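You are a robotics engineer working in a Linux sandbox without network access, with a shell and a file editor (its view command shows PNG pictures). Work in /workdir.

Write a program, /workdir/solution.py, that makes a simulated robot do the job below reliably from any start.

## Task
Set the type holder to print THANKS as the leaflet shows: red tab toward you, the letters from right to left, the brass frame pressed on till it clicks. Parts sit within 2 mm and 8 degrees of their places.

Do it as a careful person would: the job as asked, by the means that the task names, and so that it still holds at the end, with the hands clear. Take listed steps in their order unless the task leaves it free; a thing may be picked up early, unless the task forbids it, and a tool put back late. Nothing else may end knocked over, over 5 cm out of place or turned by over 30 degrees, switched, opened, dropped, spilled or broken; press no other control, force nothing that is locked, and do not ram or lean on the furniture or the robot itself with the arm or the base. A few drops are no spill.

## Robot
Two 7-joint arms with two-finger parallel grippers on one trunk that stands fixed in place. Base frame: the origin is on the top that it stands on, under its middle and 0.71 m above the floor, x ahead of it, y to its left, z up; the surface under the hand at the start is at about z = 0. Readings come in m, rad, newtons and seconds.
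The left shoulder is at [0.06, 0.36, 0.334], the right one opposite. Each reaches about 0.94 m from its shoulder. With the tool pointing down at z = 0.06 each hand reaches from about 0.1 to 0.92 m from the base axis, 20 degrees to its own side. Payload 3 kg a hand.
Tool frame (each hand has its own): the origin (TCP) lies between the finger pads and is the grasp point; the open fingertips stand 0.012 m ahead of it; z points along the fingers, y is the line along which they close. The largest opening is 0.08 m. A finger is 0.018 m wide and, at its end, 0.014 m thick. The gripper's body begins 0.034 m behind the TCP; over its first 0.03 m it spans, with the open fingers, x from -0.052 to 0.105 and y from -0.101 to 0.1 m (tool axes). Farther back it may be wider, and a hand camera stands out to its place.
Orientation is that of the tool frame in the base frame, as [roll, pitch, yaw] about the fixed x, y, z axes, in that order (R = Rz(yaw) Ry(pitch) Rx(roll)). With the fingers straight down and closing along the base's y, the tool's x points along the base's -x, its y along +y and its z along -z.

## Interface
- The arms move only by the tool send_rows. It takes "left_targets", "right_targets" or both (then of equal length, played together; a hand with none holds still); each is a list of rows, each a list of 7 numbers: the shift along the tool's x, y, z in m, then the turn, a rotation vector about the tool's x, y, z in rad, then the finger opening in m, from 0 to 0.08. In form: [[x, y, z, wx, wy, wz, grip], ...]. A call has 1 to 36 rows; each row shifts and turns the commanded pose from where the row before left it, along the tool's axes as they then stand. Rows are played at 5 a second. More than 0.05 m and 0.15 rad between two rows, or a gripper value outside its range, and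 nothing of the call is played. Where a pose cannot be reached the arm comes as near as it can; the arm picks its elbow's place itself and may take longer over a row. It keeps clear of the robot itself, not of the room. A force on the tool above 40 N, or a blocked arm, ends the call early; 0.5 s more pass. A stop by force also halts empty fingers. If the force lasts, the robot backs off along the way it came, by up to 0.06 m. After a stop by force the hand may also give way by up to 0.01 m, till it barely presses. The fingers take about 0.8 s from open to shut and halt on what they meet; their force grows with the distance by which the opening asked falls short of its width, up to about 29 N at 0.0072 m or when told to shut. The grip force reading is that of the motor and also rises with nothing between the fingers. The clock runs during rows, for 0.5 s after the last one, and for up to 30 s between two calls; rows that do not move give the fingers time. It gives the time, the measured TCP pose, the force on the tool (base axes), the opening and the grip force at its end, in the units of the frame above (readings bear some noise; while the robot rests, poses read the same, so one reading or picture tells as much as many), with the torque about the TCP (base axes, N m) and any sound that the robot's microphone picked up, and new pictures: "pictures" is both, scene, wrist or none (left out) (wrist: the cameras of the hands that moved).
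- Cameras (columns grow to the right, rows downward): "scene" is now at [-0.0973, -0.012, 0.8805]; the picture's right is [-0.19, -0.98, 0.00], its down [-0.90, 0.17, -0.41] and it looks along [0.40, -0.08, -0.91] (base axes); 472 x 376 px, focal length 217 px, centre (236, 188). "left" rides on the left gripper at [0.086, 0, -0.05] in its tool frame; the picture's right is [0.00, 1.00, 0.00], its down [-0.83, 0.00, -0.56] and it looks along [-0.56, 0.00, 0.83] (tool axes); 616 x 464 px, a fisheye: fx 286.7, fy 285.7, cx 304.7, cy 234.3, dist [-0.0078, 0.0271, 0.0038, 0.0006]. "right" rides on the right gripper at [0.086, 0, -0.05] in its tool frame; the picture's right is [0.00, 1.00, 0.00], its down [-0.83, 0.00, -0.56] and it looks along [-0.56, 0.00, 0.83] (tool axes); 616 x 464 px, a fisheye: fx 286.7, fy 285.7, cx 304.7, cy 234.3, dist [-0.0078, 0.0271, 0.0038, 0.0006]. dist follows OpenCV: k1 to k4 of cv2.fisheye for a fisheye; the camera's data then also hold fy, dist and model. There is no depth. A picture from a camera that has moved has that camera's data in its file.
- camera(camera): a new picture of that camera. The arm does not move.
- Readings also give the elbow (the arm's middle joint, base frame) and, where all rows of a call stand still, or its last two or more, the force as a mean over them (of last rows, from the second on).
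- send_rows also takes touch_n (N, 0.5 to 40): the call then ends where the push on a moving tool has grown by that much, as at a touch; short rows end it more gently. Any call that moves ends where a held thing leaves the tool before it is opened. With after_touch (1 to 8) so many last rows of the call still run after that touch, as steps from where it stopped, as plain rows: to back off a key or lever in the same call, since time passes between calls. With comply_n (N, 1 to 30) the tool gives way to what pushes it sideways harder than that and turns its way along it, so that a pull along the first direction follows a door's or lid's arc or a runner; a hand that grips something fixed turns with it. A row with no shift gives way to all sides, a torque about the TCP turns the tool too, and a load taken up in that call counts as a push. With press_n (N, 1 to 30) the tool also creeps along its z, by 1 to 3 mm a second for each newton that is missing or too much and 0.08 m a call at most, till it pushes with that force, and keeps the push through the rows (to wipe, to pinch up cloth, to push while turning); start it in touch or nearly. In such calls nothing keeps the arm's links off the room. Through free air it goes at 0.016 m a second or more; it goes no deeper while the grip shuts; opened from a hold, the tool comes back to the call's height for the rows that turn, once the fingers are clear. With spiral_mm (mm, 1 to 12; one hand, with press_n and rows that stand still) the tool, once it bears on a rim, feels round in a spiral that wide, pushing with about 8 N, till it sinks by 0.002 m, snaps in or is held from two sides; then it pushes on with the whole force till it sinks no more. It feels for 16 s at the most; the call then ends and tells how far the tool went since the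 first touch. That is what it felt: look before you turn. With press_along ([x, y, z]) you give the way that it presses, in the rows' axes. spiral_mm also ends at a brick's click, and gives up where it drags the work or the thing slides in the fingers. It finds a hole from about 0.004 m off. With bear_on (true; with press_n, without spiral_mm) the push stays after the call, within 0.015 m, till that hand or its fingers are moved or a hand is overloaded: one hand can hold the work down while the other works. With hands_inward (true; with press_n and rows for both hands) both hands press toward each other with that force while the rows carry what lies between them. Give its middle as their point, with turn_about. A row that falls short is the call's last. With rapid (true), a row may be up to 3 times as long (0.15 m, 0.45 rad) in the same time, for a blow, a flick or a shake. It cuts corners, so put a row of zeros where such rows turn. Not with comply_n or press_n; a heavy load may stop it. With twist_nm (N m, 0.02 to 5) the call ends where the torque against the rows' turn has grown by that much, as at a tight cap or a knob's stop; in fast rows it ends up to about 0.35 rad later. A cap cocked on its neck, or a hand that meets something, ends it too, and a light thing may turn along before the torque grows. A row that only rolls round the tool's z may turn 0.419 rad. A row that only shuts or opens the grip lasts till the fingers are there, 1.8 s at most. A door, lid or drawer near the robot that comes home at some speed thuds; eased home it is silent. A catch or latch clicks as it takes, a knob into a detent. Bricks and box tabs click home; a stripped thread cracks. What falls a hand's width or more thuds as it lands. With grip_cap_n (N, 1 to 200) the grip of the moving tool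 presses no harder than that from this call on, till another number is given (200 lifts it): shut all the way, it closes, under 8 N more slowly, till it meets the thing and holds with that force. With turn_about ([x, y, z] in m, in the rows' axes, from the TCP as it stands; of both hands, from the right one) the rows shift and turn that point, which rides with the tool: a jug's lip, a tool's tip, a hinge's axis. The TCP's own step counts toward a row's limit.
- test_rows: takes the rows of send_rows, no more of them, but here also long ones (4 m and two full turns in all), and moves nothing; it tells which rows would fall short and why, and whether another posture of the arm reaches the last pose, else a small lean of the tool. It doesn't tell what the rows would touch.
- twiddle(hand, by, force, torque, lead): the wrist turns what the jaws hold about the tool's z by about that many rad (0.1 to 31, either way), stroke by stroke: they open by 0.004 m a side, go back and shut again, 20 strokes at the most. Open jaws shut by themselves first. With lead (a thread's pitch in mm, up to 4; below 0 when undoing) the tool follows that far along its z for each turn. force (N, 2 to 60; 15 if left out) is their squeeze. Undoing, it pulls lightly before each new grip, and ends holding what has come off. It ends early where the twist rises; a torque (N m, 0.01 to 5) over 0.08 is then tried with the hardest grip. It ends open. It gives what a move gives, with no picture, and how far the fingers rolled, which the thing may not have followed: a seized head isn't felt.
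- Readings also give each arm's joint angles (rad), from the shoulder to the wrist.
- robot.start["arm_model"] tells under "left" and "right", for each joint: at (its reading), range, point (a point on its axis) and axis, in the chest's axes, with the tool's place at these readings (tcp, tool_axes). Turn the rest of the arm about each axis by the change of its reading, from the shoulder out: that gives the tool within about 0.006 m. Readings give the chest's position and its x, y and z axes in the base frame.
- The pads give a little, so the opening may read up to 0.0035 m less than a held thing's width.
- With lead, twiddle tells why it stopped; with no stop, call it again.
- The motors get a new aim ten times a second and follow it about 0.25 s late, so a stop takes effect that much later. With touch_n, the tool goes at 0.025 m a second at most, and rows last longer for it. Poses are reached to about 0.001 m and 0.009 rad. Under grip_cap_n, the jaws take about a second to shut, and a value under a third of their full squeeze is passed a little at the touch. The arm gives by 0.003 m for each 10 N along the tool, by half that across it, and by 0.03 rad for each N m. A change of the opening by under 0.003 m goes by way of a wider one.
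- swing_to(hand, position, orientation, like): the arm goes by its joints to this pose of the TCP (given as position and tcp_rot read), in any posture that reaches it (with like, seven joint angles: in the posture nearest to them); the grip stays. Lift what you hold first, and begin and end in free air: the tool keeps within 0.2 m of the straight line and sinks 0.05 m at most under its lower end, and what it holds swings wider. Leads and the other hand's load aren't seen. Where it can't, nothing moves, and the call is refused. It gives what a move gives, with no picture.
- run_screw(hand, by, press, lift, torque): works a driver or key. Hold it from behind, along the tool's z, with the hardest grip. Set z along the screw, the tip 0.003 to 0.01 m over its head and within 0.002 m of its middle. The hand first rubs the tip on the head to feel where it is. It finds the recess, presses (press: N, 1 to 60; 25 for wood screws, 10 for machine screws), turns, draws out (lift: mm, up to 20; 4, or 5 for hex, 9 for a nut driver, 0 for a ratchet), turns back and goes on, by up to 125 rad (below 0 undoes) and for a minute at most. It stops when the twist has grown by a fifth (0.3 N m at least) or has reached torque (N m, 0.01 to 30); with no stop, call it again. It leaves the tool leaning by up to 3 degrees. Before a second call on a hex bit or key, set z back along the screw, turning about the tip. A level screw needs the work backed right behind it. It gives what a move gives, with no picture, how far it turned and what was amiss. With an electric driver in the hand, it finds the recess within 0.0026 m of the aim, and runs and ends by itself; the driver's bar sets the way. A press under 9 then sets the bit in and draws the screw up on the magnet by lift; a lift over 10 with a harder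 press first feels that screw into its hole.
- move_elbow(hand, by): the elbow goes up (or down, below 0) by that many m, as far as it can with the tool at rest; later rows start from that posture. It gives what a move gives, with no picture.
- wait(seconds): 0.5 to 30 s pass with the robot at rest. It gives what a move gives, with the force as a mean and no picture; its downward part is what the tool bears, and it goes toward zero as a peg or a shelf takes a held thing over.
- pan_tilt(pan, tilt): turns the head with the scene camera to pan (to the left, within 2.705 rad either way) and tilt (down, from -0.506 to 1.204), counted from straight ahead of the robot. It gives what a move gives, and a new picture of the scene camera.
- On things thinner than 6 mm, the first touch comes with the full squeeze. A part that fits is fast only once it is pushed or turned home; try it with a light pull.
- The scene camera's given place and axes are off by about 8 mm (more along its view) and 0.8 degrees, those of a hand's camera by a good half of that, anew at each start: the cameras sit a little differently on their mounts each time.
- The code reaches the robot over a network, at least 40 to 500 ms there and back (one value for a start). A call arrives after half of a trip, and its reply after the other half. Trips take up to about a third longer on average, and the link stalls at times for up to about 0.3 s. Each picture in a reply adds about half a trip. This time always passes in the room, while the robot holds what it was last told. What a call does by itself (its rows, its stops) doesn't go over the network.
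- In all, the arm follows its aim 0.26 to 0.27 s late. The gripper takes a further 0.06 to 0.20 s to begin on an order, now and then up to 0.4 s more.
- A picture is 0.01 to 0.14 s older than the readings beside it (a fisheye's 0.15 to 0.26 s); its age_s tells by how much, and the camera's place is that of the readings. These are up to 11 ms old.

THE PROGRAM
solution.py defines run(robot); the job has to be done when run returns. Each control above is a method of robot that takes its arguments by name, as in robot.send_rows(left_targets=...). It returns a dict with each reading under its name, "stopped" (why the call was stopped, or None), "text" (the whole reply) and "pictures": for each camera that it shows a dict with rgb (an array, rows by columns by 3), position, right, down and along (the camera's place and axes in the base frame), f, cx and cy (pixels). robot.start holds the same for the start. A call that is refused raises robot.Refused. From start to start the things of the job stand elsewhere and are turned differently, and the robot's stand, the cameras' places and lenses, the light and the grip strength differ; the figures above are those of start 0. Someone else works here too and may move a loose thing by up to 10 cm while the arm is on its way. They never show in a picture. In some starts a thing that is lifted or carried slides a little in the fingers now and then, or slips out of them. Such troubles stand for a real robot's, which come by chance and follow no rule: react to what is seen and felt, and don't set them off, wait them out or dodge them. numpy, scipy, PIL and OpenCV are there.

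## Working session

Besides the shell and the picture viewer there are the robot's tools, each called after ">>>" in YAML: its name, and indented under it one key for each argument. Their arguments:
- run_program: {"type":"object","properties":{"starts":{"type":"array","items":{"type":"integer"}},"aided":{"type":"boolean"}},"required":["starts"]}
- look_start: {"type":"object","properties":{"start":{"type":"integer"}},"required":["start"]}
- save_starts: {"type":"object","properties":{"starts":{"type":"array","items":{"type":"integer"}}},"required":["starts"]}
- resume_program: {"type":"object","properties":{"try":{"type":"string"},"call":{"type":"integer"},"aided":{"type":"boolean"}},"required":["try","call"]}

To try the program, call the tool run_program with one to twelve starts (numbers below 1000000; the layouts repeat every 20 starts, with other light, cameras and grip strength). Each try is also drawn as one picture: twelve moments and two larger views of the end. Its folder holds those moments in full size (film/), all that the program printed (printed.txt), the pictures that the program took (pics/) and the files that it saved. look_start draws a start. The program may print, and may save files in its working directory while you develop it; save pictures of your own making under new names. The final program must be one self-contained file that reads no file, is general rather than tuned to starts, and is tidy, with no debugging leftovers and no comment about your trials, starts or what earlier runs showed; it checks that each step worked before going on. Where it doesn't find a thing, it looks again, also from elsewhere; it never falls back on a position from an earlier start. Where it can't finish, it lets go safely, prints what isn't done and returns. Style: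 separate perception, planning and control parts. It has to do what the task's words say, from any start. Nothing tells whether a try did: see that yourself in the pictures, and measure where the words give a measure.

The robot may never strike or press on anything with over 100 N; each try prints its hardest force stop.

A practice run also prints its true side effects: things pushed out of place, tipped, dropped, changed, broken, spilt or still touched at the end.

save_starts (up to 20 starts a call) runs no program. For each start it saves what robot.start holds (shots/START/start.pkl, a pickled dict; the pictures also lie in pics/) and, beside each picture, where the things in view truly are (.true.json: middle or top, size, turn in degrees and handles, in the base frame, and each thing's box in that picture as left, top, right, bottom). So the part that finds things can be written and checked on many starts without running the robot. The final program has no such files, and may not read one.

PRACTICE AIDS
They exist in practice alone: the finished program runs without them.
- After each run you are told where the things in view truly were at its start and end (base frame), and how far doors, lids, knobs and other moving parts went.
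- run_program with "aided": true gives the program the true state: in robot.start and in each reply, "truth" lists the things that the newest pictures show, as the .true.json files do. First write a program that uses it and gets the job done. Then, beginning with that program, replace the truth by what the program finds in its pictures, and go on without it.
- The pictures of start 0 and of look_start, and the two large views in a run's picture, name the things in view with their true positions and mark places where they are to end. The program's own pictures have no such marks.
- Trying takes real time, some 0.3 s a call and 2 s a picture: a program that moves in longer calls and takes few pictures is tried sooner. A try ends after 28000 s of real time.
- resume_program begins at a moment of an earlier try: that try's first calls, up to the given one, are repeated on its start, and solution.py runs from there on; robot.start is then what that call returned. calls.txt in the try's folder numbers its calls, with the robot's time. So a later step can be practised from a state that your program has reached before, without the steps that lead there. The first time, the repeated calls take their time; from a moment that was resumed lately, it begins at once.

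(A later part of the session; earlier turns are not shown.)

```bash
cd /workdir; cat > tab.py <<'E'
import json,glob,pickle
for s in range(20):
    th={}
    for c in ['scene','left','right']:
        for t in json.load(open(f'shots/{s}/pics/000_{c}.true.json'))['things']:
            th[t['name']]=t
    st=pickle.load(open(f'shots/{s}/start.pkl','rb'))
    print('== start',s,st['left_position'],st['right_position'],st['head pan, tilt'], st['pictures']['scene']['position'], st['chest position'])
    for n in sorted(th):
        t=th[n]
        if 'letter' in n or 'holder' in n or 'brass' in n or 'leaflet' in n:
            print('   ',n.ljust(18),t['centre'],t['size'],t['yaw'],t['tilt'],t['foot_top_z'], {k:v for k,v in t.items() if k not in ('name','centre','size','yaw','tilt','foot_top_z','box')})
    print('    other:',[(n,th[n]['centre']) for n in sorted(th) if not('letter' in n or 'holder' in n or 'brass' in n or 'leaflet' in n)])
E
python3 tab.py
```

```text
== start 0 [0.5888, 0.0502, 0.2772] [0.4429, -0.3045, 0.3321] [-0.188, 1.15] [-0.0973 -0.012   0.8805] [0.0001, 0.0, 0.3341]
    brass frame        [0.159, -0.057, 0.02] [0.166, 0.054, 0.015] -86.0 0 [0.012, 0.027] {}
    letter a block     [0.457, -0.025, 0.014] [0.02, 0.026, 0.028] -88.0 0 [0.0, 0.028] {}
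    letter e block     [0.313, -0.017, 0.026] [0.02, 0.026, 0.028] -86.0 0 [0.012, 0.04] {}
    letter h block     [0.222, -0.178, 0.026] [0.02, 0.026, 0.028] -130.0 0 [0.012, 0.04] {}
    letter k block     [0.298, 0.109, 0.01] [0.02, 0.026, 0.028] 99.0 90 [0.0, 0.02] {}
    letter l block     [0.38, -0.072, 0.026] [0.02, 0.026, 0.028] -86.0 0 [0.012, 0.04] {}
    letter n block     [0.468, -0.08, 0.014] [0.02, 0.026, 0.028] -73.0 0 [0.0, 0.028] {}
    letter s block     [0.46, -0.132, 0.014] [0.02, 0.026, 0.028] 100.0 0 [0.0, 0.028] {}
    letter t block     [0.467, 0.093, 0.014] [0.02, 0.026, 0.028] 44.0 0 [0.0, 0.028] {}
    stamp leaflet      [0.637, 0.089, 0.133] [0.42, 0.193, 0.265] -90.0 0 [0.0, 0.265] {}
    type holder        [0.23, -0.052, 0.023] [0.16, 0.058, 0.022] -86.0 0 [0.012, 0.034] {}
    other: [('flask lid', [0.717, -0.188, 0.147]), ('frosted gel pen cap', [0.319, 0.137, 0.004]), ('olive gel pen cap', [0.4, 0.114, 0.004]), ('phone stand', [0.402, -0.273, 0.037]), ('vacuum flask', [0.717, -0.188, 0.073])]
== start 1 [0.5388, 0.2567, 0.3597] [0.6453, -0.2599, 0.3528] [0.099, 1.162] [-0.0975  0.0062  0.8797] [0.0001, -0.0001, 0.334]
    brass frame        [0.162, -0.06, 0.02] [0.166, 0.054, 0.015] -93.0 0 [0.012, 0.027] {}
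    letter a block     [0.459, -0.175, 0.014] [0.02, 0.026, 0.028] 29.0 0 [0.0, 0.028] {}
    letter h block     [0.457, 0.058, 0.014] [0.02, 0.026, 0.028] 175.0 0 [0.0, 0.028] {}
    letter k block     [0.186, 0.098, 0.012] [0.02, 0.026, 0.028] -160.0 103 [-0.004, 0.028] {}
    letter n block     [0.461, 0.097, 0.01] [0.02, 0.026, 0.028] 74.0 90 [0.0, 0.02] {}
    letter s block     [0.319, -0.004, 0.026] [0.02, 0.026, 0.028] -91.0 0 [0.012, 0.04] {}
    letter t block     [0.299, 0.109, 0.012] [0.02, 0.026, 0.028] -175.0 103 [-0.004, 0.028] {}
    stamp leaflet      [0.618, 0.13, 0.133] [0.42, 0.193, 0.265] -97.0 0 [0.0, 0.265] {}
    type holder        [0.234, -0.063, 0.023] [0.16, 0.058, 0.022] -93.0 0 [0.012, 0.034] {}
    other: [('flask lid', [0.717, -0.188, 0.147]), ('frosted glass bowl', [0.693, -0.37, 0.021]), ('long grey twin marker cap', [0.313, 0.277, 0.012]), ('olive gel pen cap', [0.397, 0.094, 0.004]), ('phone stand', [0.402, -0.273, 0.037]), ('remote control', [0.679, -0.242, 0.007]), ('vacuum flask', [0.717, -0.188, 0.073])]
== start 2 [0.4989, 0.2438, 0.2993] [0.6611, -0.1867, 0.2585] [0.075, 1.07] [-0.09    0.0052  0.8858] [-0.0, 0.0, 0.334]
    brass frame        [0.173, 0.06, 0.02] [0.166, 0.054, 0.015] -90.0 0 [0.012, 0.027] {}
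    letter a block     [0.469, 0.182, 0.014] [0.02, 0.026, 0.028] 51.0 0 [0.0, 0.028] {}
    letter h block     [0.474, 0.045, 0.014] [0.02, 0.026, 0.028] 102.0 0 [0.0, 0.028] {}
    letter k block     [0.216, -0.053, 0.026] [0.02, 0.026, 0.028] 97.0 0 [0.012, 0.04] {}
    letter n block     [0.311, -0.1, 0.012] [0.02, 0.026, 0.028] -161.0 103 [-0.004, 0.028] {}
    letter s block     [0.325, 0.021, 0.026] [0.02, 0.026, 0.028] 133.0 0 [0.012, 0.04] {}
    letter t block     [0.457, -0.094, 0.014] [0.02, 0.026, 0.028] 60.0 0 [0.0, 0.028] {}
    stamp leaflet      [0.624, 0.191, 0.133] [0.42, 0.193, 0.265] -94.0 0 [0.0, 0.265] {}
    type holder        [0.245, 0.06, 0.023] [0.16, 0.058, 0.022] -90.0 0 [0.012, 0.034] {}
    other: [('flask lid', [0.717, -0.088, 0.147]), ('frosted gel pen cap', [0.319, 0.237, 0.004]), ('frosted glass bowl', [0.693, -0.27, 0.021]), ('olive gel pen cap', [0.4, 0.214, 0.004]), ('plain twin-tip pen cap', [0.322, 0.312, 0.004]), ('remote control', [0.679, -0.142, 0.007]), ('vacuum flask', [0.717, -0.088, 0.073])]
== start 3 [0.6157, 0.1286, 0.2923] [0.5358, -0.2531, 0.2989] [-0.031, 1.175] [-0.0983 -0.0019  0.8789] [0.0, 0.0001, 0.3341]
    brass frame        [0.183, 0.026, 0.02] [0.166, 0.054, 0.015] 1.0 0 [0.012, 0.027] {}
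    letter a block     [0.155, -0.09, 0.026] [0.02, 0.026, 0.028] 24.0 0 [0.012, 0.04] {}
    letter h block     [0.405, -0.197, 0.01] [0.02, 0.026, 0.028] 65.0 90 [0.0, 0.02] {}
    letter k block     [0.378, -0.145, 0.026] [0.02, 0.026, 0.028] 177.0 0 [0.012, 0.04] {}
    letter l block     [0.393, -0.07, 0.026] [0.02, 0.026, 0.028] -90.0 0 [0.012, 0.04] {}
    letter n block     [0.375, 0.131, 0.014] [0.02, 0.026, 0.028] -64.0 0 [0.0, 0.028] {}
    letter s block     [0.363, 0.086, 0.026] [0.02, 0.026, 0.028] 90.0 0 [0.012, 0.04] {}
    letter t block     [0.354, -0.192, 0.014] [0.02, 0.026, 0.028] -112.0 0 [0.0, 0.028] {}
    stamp leaflet      [0.571, 0.069, 0.133] [0.42, 0.193, 0.265] -89.0 0 [0.0, 0.265] {}
    type holder        [0.254, -0.125, 0.023] [0.16, 0.058, 0.022] -94.0 0 [0.012, 0.034] {}
    other: [('flask lid', [0.717, -0.188, 0.147]), ('frosted glass bowl', [0.693, -0.37, 0.021]), ('olive gel pen cap', [0.401, 0.112, 0.004]), ('phone stand', [0.402, -0.273, 0.037]), ('remote control', [0.679, -0.242, 0.007]), ('vacuum flask', [0.717, -0.188, 0.073])]
== start 4 [0.6469, 0.1809, 0.2638] [0.5226, -0.2005, 0.2805] [-0.08, 1.154] [-0.0928 -0.0053  0.8715] [-0.0001, 0.0001, 0.3339]
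    brass frame        [0.158, -0.042, 0.02] [0.166, 0.054, 0.015] -105.0 0 [0.012, 0.027] {}
    letter a block     [0.459, 0.002, 0.01] [0.02, 0.026, 0.028] -87.0 90 [0.0, 0.02] {}
    letter h block     [0.476, 0.039, 0.014] [0.02, 0.026, 0.028] -168.0 0 [0.0, 0.028] {}
    letter k block     [0.231, 0.084, 0.026] [0.02, 0.026, 0.028] -11.0 0 [0.012, 0.04] {}
    letter l block     [0.396, -0.077, 0.026] [0.02, 0.026, 0.028] -91.0 0 [0.012, 0.04] {}
    letter n block     [0.356, -0.156, 0.026] [0.02, 0.026, 0.028] -41.0 0 [0.012, 0.04] {}
    letter s block     [0.347, 0.145, 0.018] [0.02, 0.026, 0.028] 128.0 29 [0.0, 0.037] {}
    letter t block     [0.471, -0.096, 0.014] [0.02, 0.026, 0.028] 110.0 0 [0.0, 0.028] {}
    stamp leaflet      [0.617, 0.126, 0.133] [0.42, 0.193, 0.265] -95.0 0 [0.0, 0.265] {}
    type holder        [0.248, -0.045, 0.023] [0.16, 0.058, 0.022] -91.0 0 [0.012, 0.034] {}
    other: [('flask lid', [0.717, -0.188, 0.147]), ('frosted glass bowl', [0.693, -0.37, 0.021]), ('olive gel pen cap', [0.4, 0.114, 0.004]), ('phone stand', [0.402, -0.273, 0.037]), ('remote control', [0.679, -0.242, 0.007]), ('vacuum flask', [0.717, -0.188, 0.073])]
== start 5 [0.4853, 0.4279, 0.2781] [0.624, 0.0208, 0.354] [0.365, 1.107] [-0.0971  0.024   0.8833] [-0.0001, 0.0, 0.3341]
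    brass frame        [0.223, 0.11, 0.02] [0.166, 0.054, 0.015] -90.0 0 [0.012, 0.027] {}
    letter a block     [0.505, 0.019, 0.01] [0.02, 0.026, 0.028] 89.0 90 [0.0, 0.02] {}
    letter h block     [0.426, -0.014, 0.026] [0.02, 0.026, 0.028] -61.0 0 [0.012, 0.04] {}
    letter k block     [0.515, -0.028, 0.012] [0.02, 0.026, 0.028] -106.0 103 [-0.004, 0.028] {}
    letter n block     [0.501, 0.145, 0.014] [0.02, 0.026, 0.028] 64.0 0 [0.0, 0.028] {}
    letter s block     [0.398, 0.264, 0.014] [0.02, 0.026, 0.028] 14.0 0 [0.0, 0.028] {}
    letter t block     [0.287, 0.048, 0.026] [0.02, 0.026, 0.028] -34.0 0 [0.012, 0.04] {}
    type holder        [0.306, 0.18, 0.023] [0.16, 0.058, 0.022] -97.0 0 [0.012, 0.034] {}
    other: [('blue gel pen cap', [0.35, 0.416, 0.009]), ('charcoal pencil guard', [0.369, 0.443, 0.004]), ('flask lid', [0.767, -0.038, 0.147]), ('long black twin marker cap', [0.362, 0.381, 0.004]), ('long fine liner cap', [0.361, 0.401, 0.005]), ('long grey twin marker cap', [0.363, 0.427, 0.012]), ('long red twin marker cap', [0.362, 0.434, 0.005]), ('sketching pencil guard', [0.373, 0.409, 0.004])]
== start 6 [0.5412, 0.1708, 0.2926] [0.4959, -0.3004, 0.2543] [-0.084, 1.15] [-0.0964 -0.0053  0.8805] [-0.0, -0.0001, 0.3338]
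    brass frame        [0.173, 0.01, 0.02] [0.166, 0.054, 0.015] -90.0 0 [0.012, 0.027] {}
    letter a block     [0.325, 0.154, 0.014] [0.02, 0.026, 0.028] -98.0 0 [0.0, 0.028] {}
    letter h block     [0.184, -0.109, 0.026] [0.02, 0.026, 0.028] -68.0 0 [0.012, 0.04] {}
    letter k block     [0.311, -0.019, 0.026] [0.02, 0.026, 0.028] 32.0 0 [0.012, 0.04] {}
    letter l block     [0.393, -0.02, 0.026] [0.02, 0.026, 0.028] -90.0 0 [0.012, 0.04] {}
    letter n block     [0.357, 0.079, 0.026] [0.02, 0.026, 0.028] -179.0 0 [0.012, 0.04] {}
    letter s block     [0.324, -0.149, 0.012] [0.02, 0.026, 0.028] 165.0 103 [-0.004, 0.028] {}
    letter t block     [0.472, 0.069, 0.014] [0.02, 0.026, 0.028] 112.0 0 [0.0, 0.028] {}
    stamp leaflet      [0.609, 0.136, 0.133] [0.42, 0.193, 0.265] -88.0 0 [0.0, 0.265] {}
    type holder        [0.245, 0.01, 0.023] [0.16, 0.058, 0.022] -90.0 0 [0.012, 0.034] {}
    other: [('flask lid', [0.717, -0.138, 0.147]), ('frosted glass bowl', [0.693, -0.32, 0.021]), ('olive gel pen cap', [0.4, 0.164, 0.004]), ('phone stand', [0.402, -0.223, 0.037]), ('remote control', [0.679, -0.192, 0.007]), ('vacuum flask', [0.717, -0.138, 0.073])]
== start 7 [0.5398, 0.2589, 0.3509] [0.5548, -0.2213, 0.2698] [0.22, 1.127] [-0.0959  0.0143  0.8821] [-0.0001, -0.0001, 0.3342]
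    brass frame        [0.173, 0.06, 0.02] [0.166, 0.054, 0.015] -90.0 0 [0.012, 0.027] {}
    letter a block     [0.222, -0.1, 0.012] [0.02, 0.026, 0.028] 163.0 103 [-0.004, 0.028] {}
    letter h block     [0.444, -0.088, 0.014] [0.02, 0.026, 0.028] 158.0 0 [0.0, 0.028] {}
    letter k block     [0.455, 0.047, 0.01] [0.02, 0.026, 0.028] -86.0 90 [0.0, 0.02] {}
    letter l block     [0.393, 0.03, 0.026] [0.02, 0.026, 0.028] -90.0 0 [0.012, 0.04] {}
    letter n block     [0.407, 0.09, 0.026] [0.02, 0.026, 0.028] 21.0 0 [0.012, 0.04] {}
    letter s block     [0.472, -0.013, 0.014] [0.02, 0.026, 0.028] -9.0 0 [0.0, 0.028] {}
    letter t block     [0.294, 0.186, 0.026] [0.02, 0.026, 0.028] 71.0 0 [0.012, 0.04] {}
    stamp leaflet      [0.637, 0.229, 0.133] [0.42, 0.193, 0.265] -88.0 0 [0.0, 0.265] {}
    type holder        [0.245, 0.06, 0.023] [0.16, 0.058, 0.022] -90.0 0 [0.012, 0.034] {}
    other: [('flask lid', [0.717, -0.088, 0.147]), ('frosted glass bowl', [0.693, -0.27, 0.021]), ('olive gel pen cap', [0.4, 0.214, 0.004]), ('phone stand', [0.402, -0.173, 0.037]), ('remote control', [0.679, -0.142, 0.007]), ('vacuum flask', [0.717, -0.088, 0.073])]
== start 8 [0.5317, 0.2112, 0.281] [0.519, -0.2139, 0.254] [0.014, 1.1] [-0.092   0.001   0.8839] [-0.0, 0.0, 0.334]
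    brass frame        [0.219, 0.007, 0.02] [0.166, 0.054, 0.015] -91.0 0 [0.012, 0.027] {}
    letter a block     [0.509, 0.022, 0.014] [0.02, 0.026, 0.028] 56.0 0 [0.0, 0.028] {}
    letter h block     [0.522, 0.091, 0.014] [0.02, 0.026, 0.028] 96.0 0 [0.0, 0.028] {}
    letter k block     [0.516, -0.048, 0.014] [0.02, 0.026, 0.028] 129.0 0 [0.0, 0.028] {}
    letter l block     [0.438, -0.027, 0.026] [0.02, 0.026, 0.028] -91.0 0 [0.012, 0.04] {}
    letter n block     [0.329, -0.112, 0.026] [0.02, 0.026, 0.028] 73.0 0 [0.012, 0.04] {}
    letter s block     [0.465, 0.083, 0.026] [0.02, 0.026, 0.028] 18.0 0 [0.012, 0.04] {}
    letter t block     [0.362, 0.155, 0.01] [0.02, 0.026, 0.028] -168.0 90 [0.0, 0.02] {}
    stamp leaflet      [0.665, 0.181, 0.133] [0.42, 0.193, 0.265] -93.0 0 [0.0, 0.265] {}
    type holder        [0.291, 0.006, 0.023] [0.16, 0.058, 0.022] -91.0 0 [0.012, 0.034] {}
    other: [('flask lid', [0.767, -0.138, 0.147]), ('frosted gel pen cap', [0.369, 0.187, 0.004]), ('olive gel pen cap', [0.45, 0.164, 0.004]), ('phone stand', [0.452, -0.223, 0.037]), ('plain twin-tip pen cap', [0.372, 0.262, 0.004]), ('vacuum flask', [0.767, -0.138, 0.073])]
== start 9 [0.6287, 0.2777, 0.26] [0.4937, -0.2852, 0.3612] [0.269, 1.127] [-0.0967  0.0174  0.882 ] [0.0, -0.0001, 0.3339]
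    brass frame        [0.22, 0.092, 0.02] [0.166, 0.054, 0.015] 99.0 0 [0.012, 0.027] {}
    letter a block     [0.296, 0.161, 0.012] [0.02, 0.026, 0.028] -15.0 103 [-0.004, 0.028] {}
    letter h block     [0.325, -0.123, 0.026] [0.02, 0.026, 0.028] 146.0 0 [0.012, 0.04] {}
    letter k block     [0.395, 0.178, 0.016] [0.02, 0.026, 0.028] 126.0 44 [-0.001, 0.033] {}
    letter n block     [0.474, 0.109, 0.026] [0.02, 0.026, 0.028] -96.0 0 [0.012, 0.04] {}
    letter s block     [0.431, -0.081, 0.026] [0.02, 0.026, 0.028] 67.0 0 [0.012, 0.04] {}
    letter t block     [0.503, 0.035, 0.014] [0.02, 0.026, 0.028] -178.0 0 [0.0, 0.028] {}
    stamp leaflet      [0.653, 0.221, 0.133] [0.42, 0.193, 0.265] -96.0 0 [0.0, 0.265] {}
    type holder        [0.307, -0.003, 0.023] [0.16, 0.058, 0.022] -87.0 0 [0.012, 0.034] {}
    other: [('long black twin marker cap', [0.362, 0.281, 0.004]), ('long fine liner cap', [0.361, 0.3, 0.005]), ('long grey twin marker cap', [0.363, 0.327, 0.012]), ('olive gel pen cap', [0.45, 0.164, 0.004]), ('phone stand', [0.452, -0.223, 0.037]), ('plain twin-tip pen cap', [0.372, 0.262, 0.004]), ('sketching pencil guard', [0.373, 0.309, 0.004])]
== start 10 [0.6485, 0.1751, 0.2589] [0.4449, -0.3399, 0.3301] [-0.124, 1.101] [-0.0927 -0.0083  0.8838] [0.0, 0.0, 0.3341]
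    brass frame        [0.223, -0.04, 0.02] [0.166, 0.054, 0.015] -90.0 0 [0.012, 0.027] {}
    letter a block     [0.444, 0.099, 0.024] [0.02, 0.026, 0.028] -129.0 13 [0.007, 0.041] {}
    letter h block     [0.386, -0.117, 0.026] [0.02, 0.026, 0.028] 97.0 0 [0.012, 0.04] {}
    letter k block     [0.514, -0.009, 0.014] [0.02, 0.026, 0.028] -80.0 0 [0.0, 0.028] {}
    letter n block     [0.504, 0.076, 0.014] [0.02, 0.026, 0.028] -43.0 0 [0.0, 0.028] {}
    letter s block     [0.274, -0.152, 0.026] [0.02, 0.026, 0.028] 33.0 0 [0.012, 0.04] {}
    letter t block     [0.27, 0.081, 0.026] [0.02, 0.026, 0.028] 135.0 0 [0.012, 0.04] {}
    stamp leaflet      [0.683, 0.139, 0.133] [0.42, 0.193, 0.265] -90.0 0 [0.0, 0.265] {}
    type holder        [0.295, -0.04, 0.023] [0.16, 0.058, 0.022] -90.0 0 [0.012, 0.034] {}
    other: [('frosted gel pen cap', [0.369, 0.137, 0.004]), ('long black twin marker cap', [0.362, 0.231, 0.004]), ('olive gel pen cap', [0.45, 0.114, 0.004]), ('phone stand', [0.452, -0.273, 0.037]), ('plain twin-tip pen cap', [0.372, 0.212, 0.004]), ('scribble pad', [0.275, -0.335, 0.005]), ('sketching pencil guard', [0.373, 0.259, 0.004])]
== start 11 [0.501, 0.2496, 0.2636] [0.5697, -0.2688, 0.283] [-0.108, 1.098] [-0.0924 -0.0074  0.8839] [-0.0001, -0.0, 0.3339]
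    brass frame        [0.173, 0.01, 0.02] [0.166, 0.054, 0.015] -90.0 0 [0.012, 0.027] {}
    letter a block     [0.353, -0.013, 0.026] [0.02, 0.026, 0.028] 158.0 0 [0.012, 0.04] {}
    letter k block     [0.292, -0.145, 0.014] [0.02, 0.026, 0.028] -64.0 0 [0.0, 0.028] {}
    letter n block     [0.37, 0.16, 0.015] [0.02, 0.026, 0.028] -142.0 97 [-0.002, 0.032] {}
    letter s block     [0.341, -0.08, 0.026] [0.02, 0.026, 0.028] 178.0 0 [0.012, 0.04] {}
    letter t block     [0.473, -0.095, 0.014] [0.02, 0.026, 0.028] 155.0 0 [0.0, 0.028] {}
    stamp leaflet      [0.581, 0.253, 0.133] [0.42, 0.193, 0.265] -85.0 0 [0.0, 0.265] {}
    type holder        [0.245, 0.01, 0.023] [0.16, 0.058, 0.022] -90.0 0 [0.012, 0.034] {}
    other: [('flask lid', [0.717, -0.138, 0.147]), ('frosted glass bowl', [0.693, -0.32, 0.021]), ('olive gel pen cap', [0.4, 0.163, 0.004]), ('phone stand', [0.402, -0.223, 0.037]), ('plain twin-tip pen cap', [0.322, 0.262, 0.004]), ('remote control', [0.679, -0.192, 0.007]), ('sketching pencil guard', [0.323, 0.309, 0.004]), ('vacuum flask', [0.717, -0.138, 0.073])]
== start 12 [0.5777, 0.1732, 0.3373] [0.556, -0.3232, 0.359] [0.325, 1.045] [-0.0917  0.0229  0.8876] [-0.0, -0.0002, 0.3342]
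    brass frame        [0.223, 0.01, 0.02] [0.166, 0.054, 0.015] -90.0 0 [0.012, 0.027] {}
    letter a block     [0.511, 0.114, 0.014] [0.02, 0.026, 0.028] 72.0 0 [0.0, 0.028] {}
    letter e block     [0.38, 0.04, 0.026] [0.02, 0.026, 0.028] -90.0 0 [0.012, 0.04] {}
    letter h block     [0.518, -0.115, 0.014] [0.02, 0.026, 0.028] 113.0 0 [0.0, 0.028] {}
    letter k block     [0.436, 0.082, 0.026] [0.02, 0.026, 0.028] 175.0 0 [0.012, 0.04] {}
    letter l block     [0.443, -0.02, 0.026] [0.02, 0.026, 0.028] -90.0 0 [0.012, 0.04] {}
    letter n block     [0.227, 0.129, 0.026] [0.02, 0.026, 0.028] 171.0 0 [0.012, 0.04] {}
    letter s block     [0.501, 0.027, 0.014] [0.02, 0.026, 0.028] 58.0 0 [0.0, 0.028] {}
    letter t block     [0.462, -0.155, 0.012] [0.02, 0.026, 0.028] 168.0 103 [-0.004, 0.028] {}
    stamp leaflet      [0.656, 0.149, 0.133] [0.42, 0.193, 0.265] -92.0 0 [0.0, 0.265] {}
    type holder        [0.32, -0.117, 0.023] [0.16, 0.058, 0.022] -87.0 0 [0.012, 0.034] {}
    other: [('flask lid', [0.767, -0.138, 0.147]), ('frosted gel pen cap', [0.369, 0.187, 0.004]), ('frosted glass bowl', [0.743, -0.32, 0.021]), ('olive gel pen cap', [0.45, 0.164, 0.004]), ('phone stand', [0.452, -0.223, 0.037])]
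== start 13 [0.457, 0.3948, 0.3495] [0.5561, -0.0656, 0.3491] [0.351, 1.101] [-0.0964  0.0232  0.8837] [-0.0001, -0.0, 0.3339]
    brass frame        [0.241, 0.088, 0.02] [0.166, 0.054, 0.015] -92.0 0 [0.012, 0.027] {}
    letter a block     [0.504, 0.277, 0.014] [0.02, 0.026, 0.028] 175.0 0 [0.0, 0.028] {}
    letter h block     [0.395, 0.243, 0.012] [0.02, 0.026, 0.028] 14.0 103 [-0.004, 0.028] {}
    letter k block     [0.513, -0.01, 0.018] [0.02, 0.026, 0.028] -119.0 33 [-0.001, 0.037] {}
    letter n block     [0.46, 0.295, 0.012] [0.02, 0.026, 0.028] 162.0 103 [-0.004, 0.028] {}
    letter s block     [0.392, -0.016, 0.026] [0.02, 0.026, 0.028] 81.0 0 [0.012, 0.04] {}
    letter t block     [0.403, 0.155, 0.026] [0.02, 0.026, 0.028] -2.0 0 [0.012, 0.04] {}
    stamp leaflet      [0.652, 0.292, 0.133] [0.42, 0.193, 0.265] -87.0 0 [0.0, 0.265] {}
    type holder        [0.313, 0.086, 0.023] [0.16, 0.058, 0.022] -92.0 0 [0.012, 0.034] {}
    other: [('blue gel pen cap', [0.35, 0.415, 0.009]), ('flask lid', [0.767, -0.038, 0.147]), ('long grey twin marker cap', [0.363, 0.427, 0.012]), ('phone stand', [0.452, -0.123, 0.037]), ('plain twin-tip pen cap', [0.372, 0.362, 0.004]), ('sketching pencil guard', [0.373, 0.409, 0.004]), ('vacuum flask', [0.767, -0.038, 0.073])]
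== start 14 [0.5901, 0.3724, 0.2979] [0.5436, -0.1905, 0.348] [0.059, 1.094] [-0.0918  0.0041  0.8842] [0.0001, 0.0, 0.334]
    brass frame        [0.233, 0.002, 0.02] [0.166, 0.054, 0.015] -92.0 0 [0.012, 0.027] {}
    letter a block     [0.331, 0.166, 0.012] [0.02, 0.026, 0.028] 157.0 103 [-0.004, 0.028] {}
    letter h block     [0.262, -0.121, 0.026] [0.02, 0.026, 0.028] 19.0 0 [0.012, 0.04] {}
    letter k block     [0.341, -0.124, 0.026] [0.02, 0.026, 0.028] -66.0 0 [0.012, 0.04] {}
    letter l block     [0.452, -0.037, 0.026] [0.02, 0.026, 0.028] -92.0 0 [0.012, 0.04] {}
    letter n block     [0.405, 0.187, 0.014] [0.02, 0.026, 0.028] 103.0 0 [0.0, 0.028] {}
    letter s block     [0.455, 0.095, 0.026] [0.02, 0.026, 0.028] 111.0 0 [0.012, 0.04] {}
    letter t block     [0.51, 0.037, 0.018] [0.02, 0.026, 0.028] 72.0 34 [-0.001, 0.037] {}
    pen holder         [0.477, 0.575, 0.051] [0.076, 0.076, 0.102] -84.0 0 [0.0, 0.102] {}
    stamp leaflet      [0.653, 0.178, 0.133] [0.42, 0.193, 0.265] -89.0 0 [0.0, 0.265] {}
    type holder        [0.305, -0.001, 0.023] [0.16, 0.058, 0.022] -92.0 0 [0.012, 0.034] {}
    other: [('charcoal pencil guard', [0.369, 0.343, 0.004]), ('flask lid', [0.767, -0.138, 0.147]), ('long grey twin marker cap', [0.363, 0.327, 0.012]), ('phone stand', [0.452, -0.223, 0.037]), ('vacuum flask', [0.767, -0.138, 0.073])]
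== start 15 [0.5396, 0.0879, 0.3294] [0.4601, -0.4018, 0.3494] [-0.302, 1.04] [-0.0909 -0.0215  0.8881] [-0.0, 0.0001, 0.334]
    brass frame        [0.223, -0.09, 0.02] [0.166, 0.054, 0.015] -90.0 0 [0.012, 0.027] {}
    letter a block     [0.501, -0.078, 0.014] [0.02, 0.026, 0.028] 42.0 0 [0.0, 0.028] {}
    letter e block     [0.38, -0.06, 0.026] [0.02, 0.026, 0.028] -90.0 0 [0.012, 0.04] {}
    letter h block     [0.353, -0.105, 0.026] [0.02, 0.026, 0.028] 166.0 0 [0.012, 0.04] {}
    letter k block     [0.522, -0.152, 0.014] [0.02, 0.026, 0.028] 78.0 0 [0.0, 0.028] {}
    letter n block     [0.385, 0.059, 0.014] [0.02, 0.026, 0.028] 28.0 0 [0.0, 0.028] {}
    letter s block     [0.357, -0.209, 0.026] [0.02, 0.026, 0.028] 153.0 0 [0.012, 0.04] {}
    letter t block     [0.491, 0.071, 0.012] [0.02, 0.026, 0.028] 177.0 103 [-0.004, 0.028] {}
    stamp leaflet      [0.653, 0.136, 0.133] [0.42, 0.193, 0.265] -84.0 0 [0.0, 0.265] {}
    type holder        [0.295, -0.09, 0.023] [0.16, 0.058, 0.022] -90.0 0 [0.012, 0.034] {}
    other: [('frosted gel pen cap', [0.369, 0.087, 0.004]), ('olive gel pen cap', [0.449, 0.064, 0.004]), ('peach gel pen cap', [0.357, 0.144, 0.005]), ('phone stand', [0.452, -0.323, 0.037]), ('plain twin-tip pen cap', [0.372, 0.162, 0.004]), ('thick marker cap', [0.342, 0.113, 0.007])]
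== start 16 [0.555, 0.0734, 0.2617] [0.4869, -0.4329, 0.3463] [-0.469, 1.054] [-0.0963 -0.0322  0.8871] [0.0001, 0.0002, 0.3342]
    brass frame        [0.16, -0.058, 0.02] [0.166, 0.054, 0.015] -87.0 0 [0.012, 0.027] {}
    letter a block     [0.373, 0.144, 0.01] [0.02, 0.026, 0.028] 31.0 90 [0.0, 0.02] {}
    letter e block     [0.316, -0.021, 0.026] [0.02, 0.026, 0.028] -87.0 0 [0.012, 0.04] {}
    letter h block     [0.409, -0.209, 0.01] [0.02, 0.026, 0.028] 122.0 90 [0.0, 0.02] {}
    letter k block     [0.473, -0.105, 0.014] [0.02, 0.026, 0.028] -105.0 0 [0.0, 0.028] {}
    letter l block     [0.381, -0.078, 0.026] [0.02, 0.026, 0.028] -87.0 0 [0.012, 0.04] {}
    letter n block     [0.489, -0.146, 0.014] [0.02, 0.026, 0.028] 0.0 0 [0.0, 0.028] {}
    letter s block     [0.262, 0.056, 0.026] [0.02, 0.026, 0.028] -7.0 0 [0.012, 0.04] {}
    letter t block     [0.312, -0.177, 0.026] [0.02, 0.026, 0.028] 11.0 0 [0.012, 0.04] {}
    stamp leaflet      [0.595, 0.194, 0.133] [0.42, 0.193, 0.265] -79.0 0 [0.0, 0.265] {}
    type holder        [0.232, -0.055, 0.023] [0.16, 0.058, 0.022] -87.0 0 [0.012, 0.034] {}
    other: [('flask lid', [0.717, -0.188, 0.147]), ('frosted gel pen cap', [0.319, 0.137, 0.004]), ('olive gel pen cap', [0.4, 0.114, 0.004]), ('phone stand', [0.402, -0.273, 0.037]), ('vacuum flask', [0.717, -0.188, 0.073])]
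== start 17 [0.5213, 0.2111, 0.3019] [0.4765, -0.2818, 0.2618] [-0.059, 1.101] [-0.0925 -0.004   0.8836] [0.0, -0.0001, 0.334]
    brass frame        [0.158, 0.137, 0.017] [0.166, 0.054, 0.015] -95.0 12 [0.0, 0.035] {}
    letter a block     [0.319, -0.057, 0.026] [0.02, 0.026, 0.028] -19.0 0 [0.012, 0.04] {}
    letter h block     [0.306, -0.009, 0.026] [0.02, 0.026, 0.028] 168.0 0 [0.012, 0.04] {}
    letter k block     [0.455, 0.127, 0.014] [0.02, 0.026, 0.028] -70.0 0 [0.0, 0.028] {}
    letter l block     [0.393, 0.03, 0.026] [0.02, 0.026, 0.028] -90.0 0 [0.012, 0.04] {}
    letter n block     [0.257, -0.069, 0.026] [0.02, 0.026, 0.028] 42.0 0 [0.012, 0.04] {}
    letter s block     [0.407, -0.093, 0.014] [0.02, 0.026, 0.028] 108.0 0 [0.0, 0.028] {}
    letter t block     [0.344, 0.26, 0.01] [0.02, 0.026, 0.028] 60.0 90 [0.0, 0.02] {}
    stamp leaflet      [0.59, 0.202, 0.133] [0.42, 0.193, 0.265] -90.0 0 [0.0, 0.265] {}
    type holder        [0.245, 0.06, 0.023] [0.16, 0.058, 0.022] -90.0 0 [0.012, 0.034] {}
    other: [('flask lid', [0.717, -0.088, 0.147]), ('frosted glass bowl', [0.693, -0.27, 0.021]), ('olive gel pen cap', [0.4, 0.214, 0.004]), ('phone stand', [0.402, -0.173, 0.037]), ('remote control', [0.679, -0.142, 0.007]), ('wiping cloth', [0.475, -0.52, 0.001])]
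== start 18 [0.49, 0.2461, 0.3267] [0.4831, -0.2387, 0.2642] [0.197, 1.117] [-0.0948  0.0131  0.8826] [-0.0, -0.0002, 0.334]
    brass frame        [0.223, 0.01, 0.02] [0.166, 0.054, 0.015] -90.0 0 [0.012, 0.027] {}
    letter a block     [0.446, -0.145, 0.01] [0.02, 0.026, 0.028] 133.0 90 [0.0, 0.02] {}
    letter h block     [0.422, 0.095, 0.026] [0.02, 0.026, 0.028] 39.0 0 [0.012, 0.04] {}
    letter k block     [0.298, -0.153, 0.014] [0.02, 0.026, 0.028] -55.0 0 [0.0, 0.028] {}
    letter l block     [0.443, -0.02, 0.026] [0.02, 0.026, 0.028] -90.0 0 [0.012, 0.04] {}
    letter n block     [0.392, -0.115, 0.026] [0.02, 0.026, 0.028] -17.0 0 [0.012, 0.04] {}
    letter s block     [0.499, 0.018, 0.018] [0.02, 0.026, 0.028] 114.0 32 [0.0, 0.037] {}
    letter t block     [0.361, 0.171, 0.012] [0.02, 0.026, 0.028] -26.0 103 [-0.004, 0.028] {}
    stamp leaflet      [0.648, 0.219, 0.133] [0.42, 0.193, 0.265] -94.0 0 [0.0, 0.265] {}
    type holder        [0.295, 0.01, 0.023] [0.16, 0.058, 0.022] -90.0 0 [0.012, 0.034] {}
    other: [('flask lid', [0.767, -0.138, 0.147]), ('frosted gel pen cap', [0.37, 0.19, 0.004]), ('olive gel pen cap', [0.45, 0.164, 0.004]), ('phone stand', [0.452, -0.223, 0.037]), ('plain twin-tip pen cap', [0.372, 0.262, 0.004]), ('scribble pad', [0.275, -0.285, 0.005])]
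== start 19 [0.5367, 0.3029, 0.3432] [0.5696, -0.2415, 0.2653] [-0.192, 1.119] [-0.0948 -0.0126  0.8826] [-0.0, 0.0001, 0.3341]
    brass frame        [0.216, -0.001, 0.02] [0.166, 0.054, 0.015] -88.0 0 [0.012, 0.027] {}
    letter a block     [0.402, -0.14, 0.014] [0.02, 0.026, 0.028] -100.0 0 [0.0, 0.028] {}
    letter h block     [0.518, -0.113, 0.014] [0.02, 0.026, 0.028] 45.0 0 [0.0, 0.028] {}
    letter k block     [0.522, 0.0, 0.014] [0.02, 0.026, 0.028] -131.0 0 [0.0, 0.028] {}
    letter l block     [0.436, -0.025, 0.026] [0.02, 0.026, 0.028] -88.0 0 [0.012, 0.04] {}
    letter n block     [0.27, 0.119, 0.026] [0.02, 0.026, 0.028] -147.0 0 [0.012, 0.04] {}
    letter s block     [0.408, 0.117, 0.026] [0.02, 0.026, 0.028] -27.0 0 [0.012, 0.04] {}
    letter t block     [0.273, -0.129, 0.026] [0.02, 0.026, 0.028] 149.0 0 [0.012, 0.04] {}
    stamp leaflet      [0.667, 0.132, 0.133] [0.42, 0.193, 0.265] -92.0 0 [0.0, 0.265] {}
    type holder        [0.287, 0.001, 0.023] [0.16, 0.058, 0.022] -88.0 0 [0.012, 0.034] {}
    other: [('flask lid', [0.767, -0.138, 0.147]), ('frosted glass bowl', [0.743, -0.32, 0.021]), ('long grey twin marker cap', [0.363, 0.327, 0.012]), ('phone stand', [0.452, -0.223, 0.037]), ('remote control', [0.729, -0.192, 0.007]), ('vacuum flask', [0.767, -0.138, 0.073])]
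```

```bash
cd /workdir; mkdir -p v; cat > mont.py <<'E'
import cv2,sys,numpy as np
def mont(ims,cols):
    h=max(i.shape[0] for i in ims); w=max(i.shape[1] for i in ims)
    rows=(len(ims)+cols-1)//cols
    o=np.zeros((rows*h,cols*w,3),np.uint8)
    for k,i in enumerate(ims):
        o[k//cols*h:k//cols*h+i.shape[0],k%cols*w:k%cols*w+i.shape[1]]=i
    return o
E
python3 -c "
import cv2
from mont import mont
a=cv2.imread('shots/0/pics/000_left.png')
a=cv2.resize(a[::-1,::-1],None,fx=2.6,fy=2.6,interpolation=cv2.INTER_CUBIC)
cv2.imwrite('v/a.png',a)
a=cv2.imread('shots/0/pics/000_scene.png')
a=cv2.resize(a[60:260,100:360],None,fx=5,fy=5,interpolation=cv2.INTER_CUBIC)
cv2.imwrite('v/b.png',a)
"
```

```text
(no output)
```

View /workdir/v/a.png

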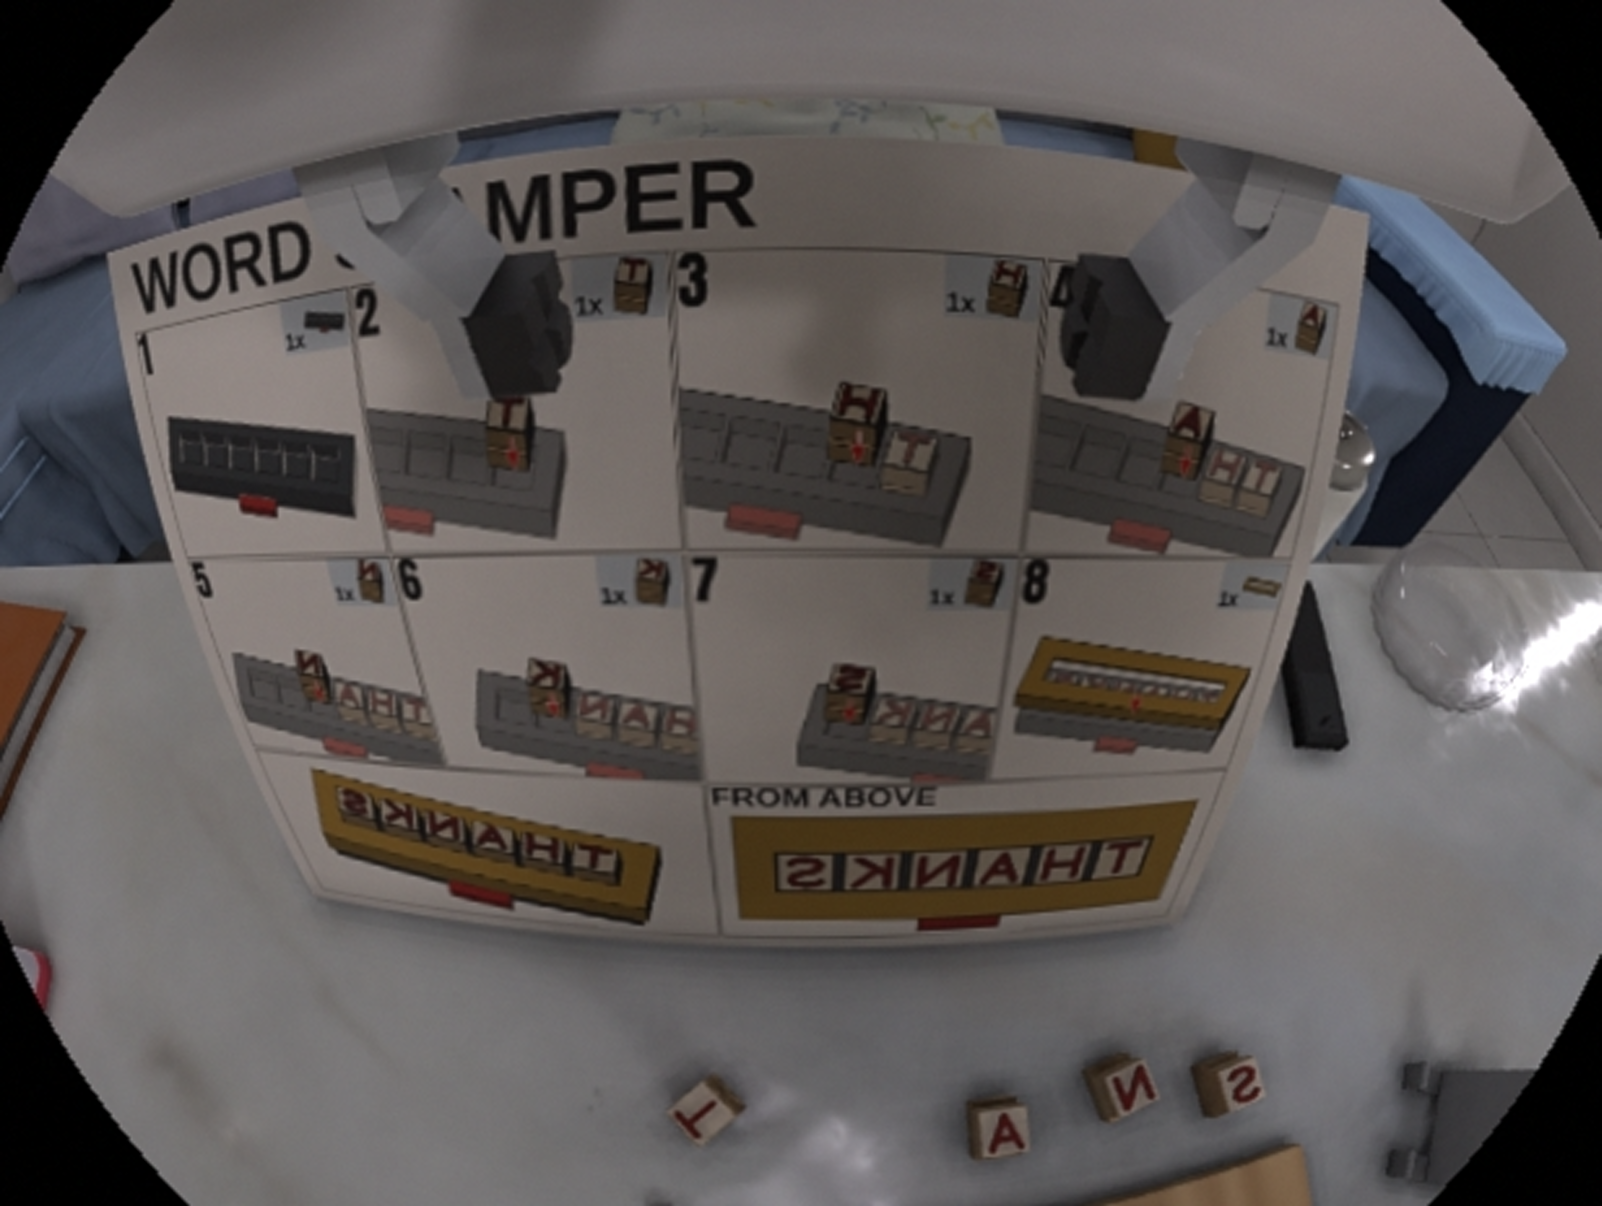

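View /workdir/v/b.png

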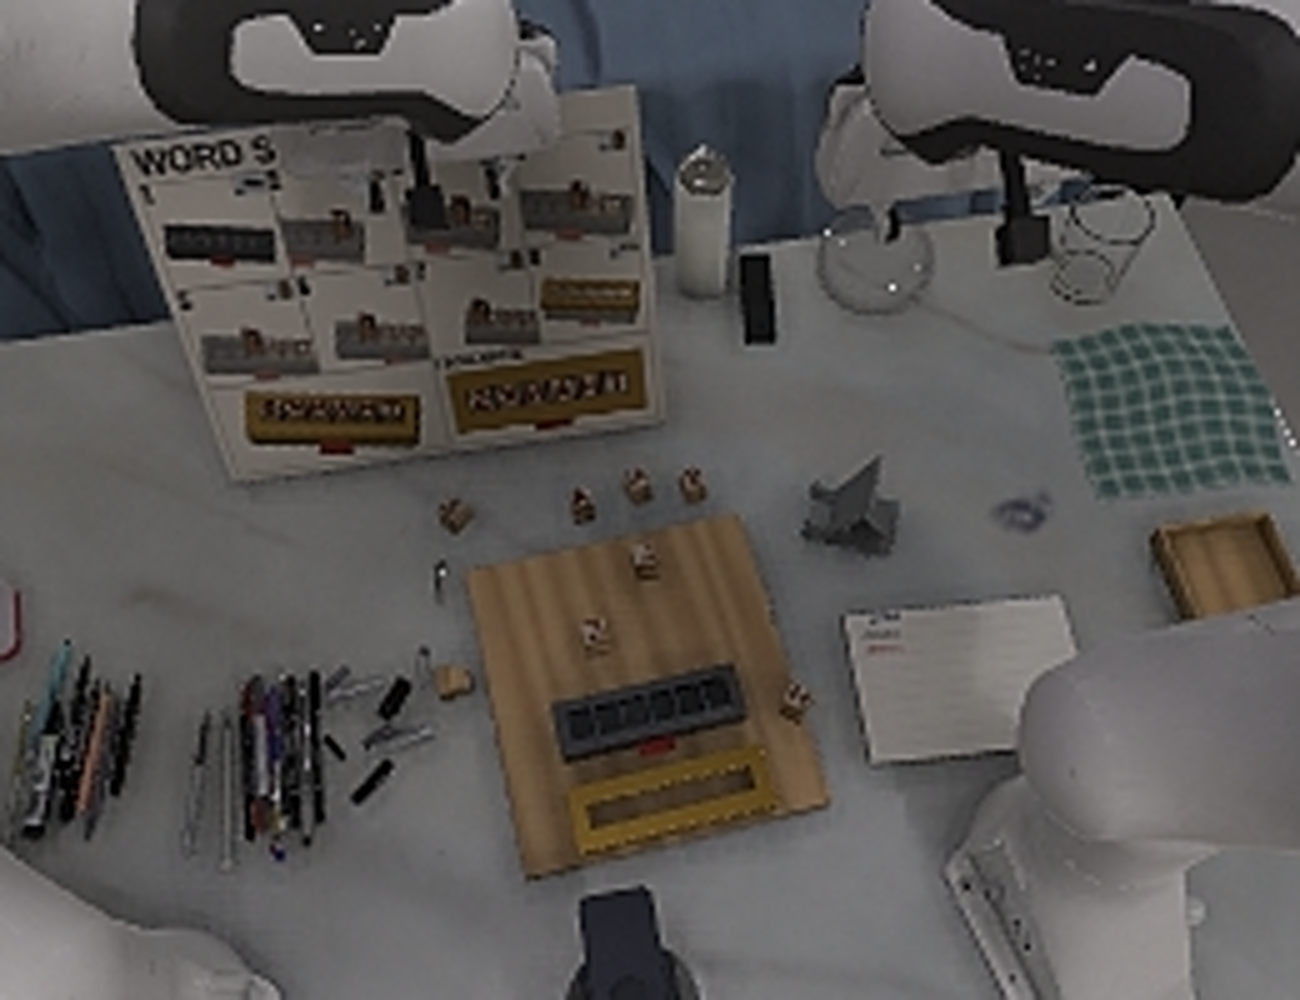

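```bash
cd /workdir; python3 -c "
import cv2
from mont import mont
for b in range(4):
    ims=[]
    for s in range(b*6,min(20,b*6+6)):
        a=cv2.imread(f'shots/{s}/pics/000_scene.png')
        a=cv2.resize(a[110:260,160:320],None,fx=4,fy=4,interpolation=cv2.INTER_CUBIC)
        cv2.putText(a,str(s),(5,30),0,1,(0,255,255),2)
        ims.append(a)
    cv2.imwrite(f'v/m{b}.png',mont(ims,3))
"
```

```text
(no output)
```

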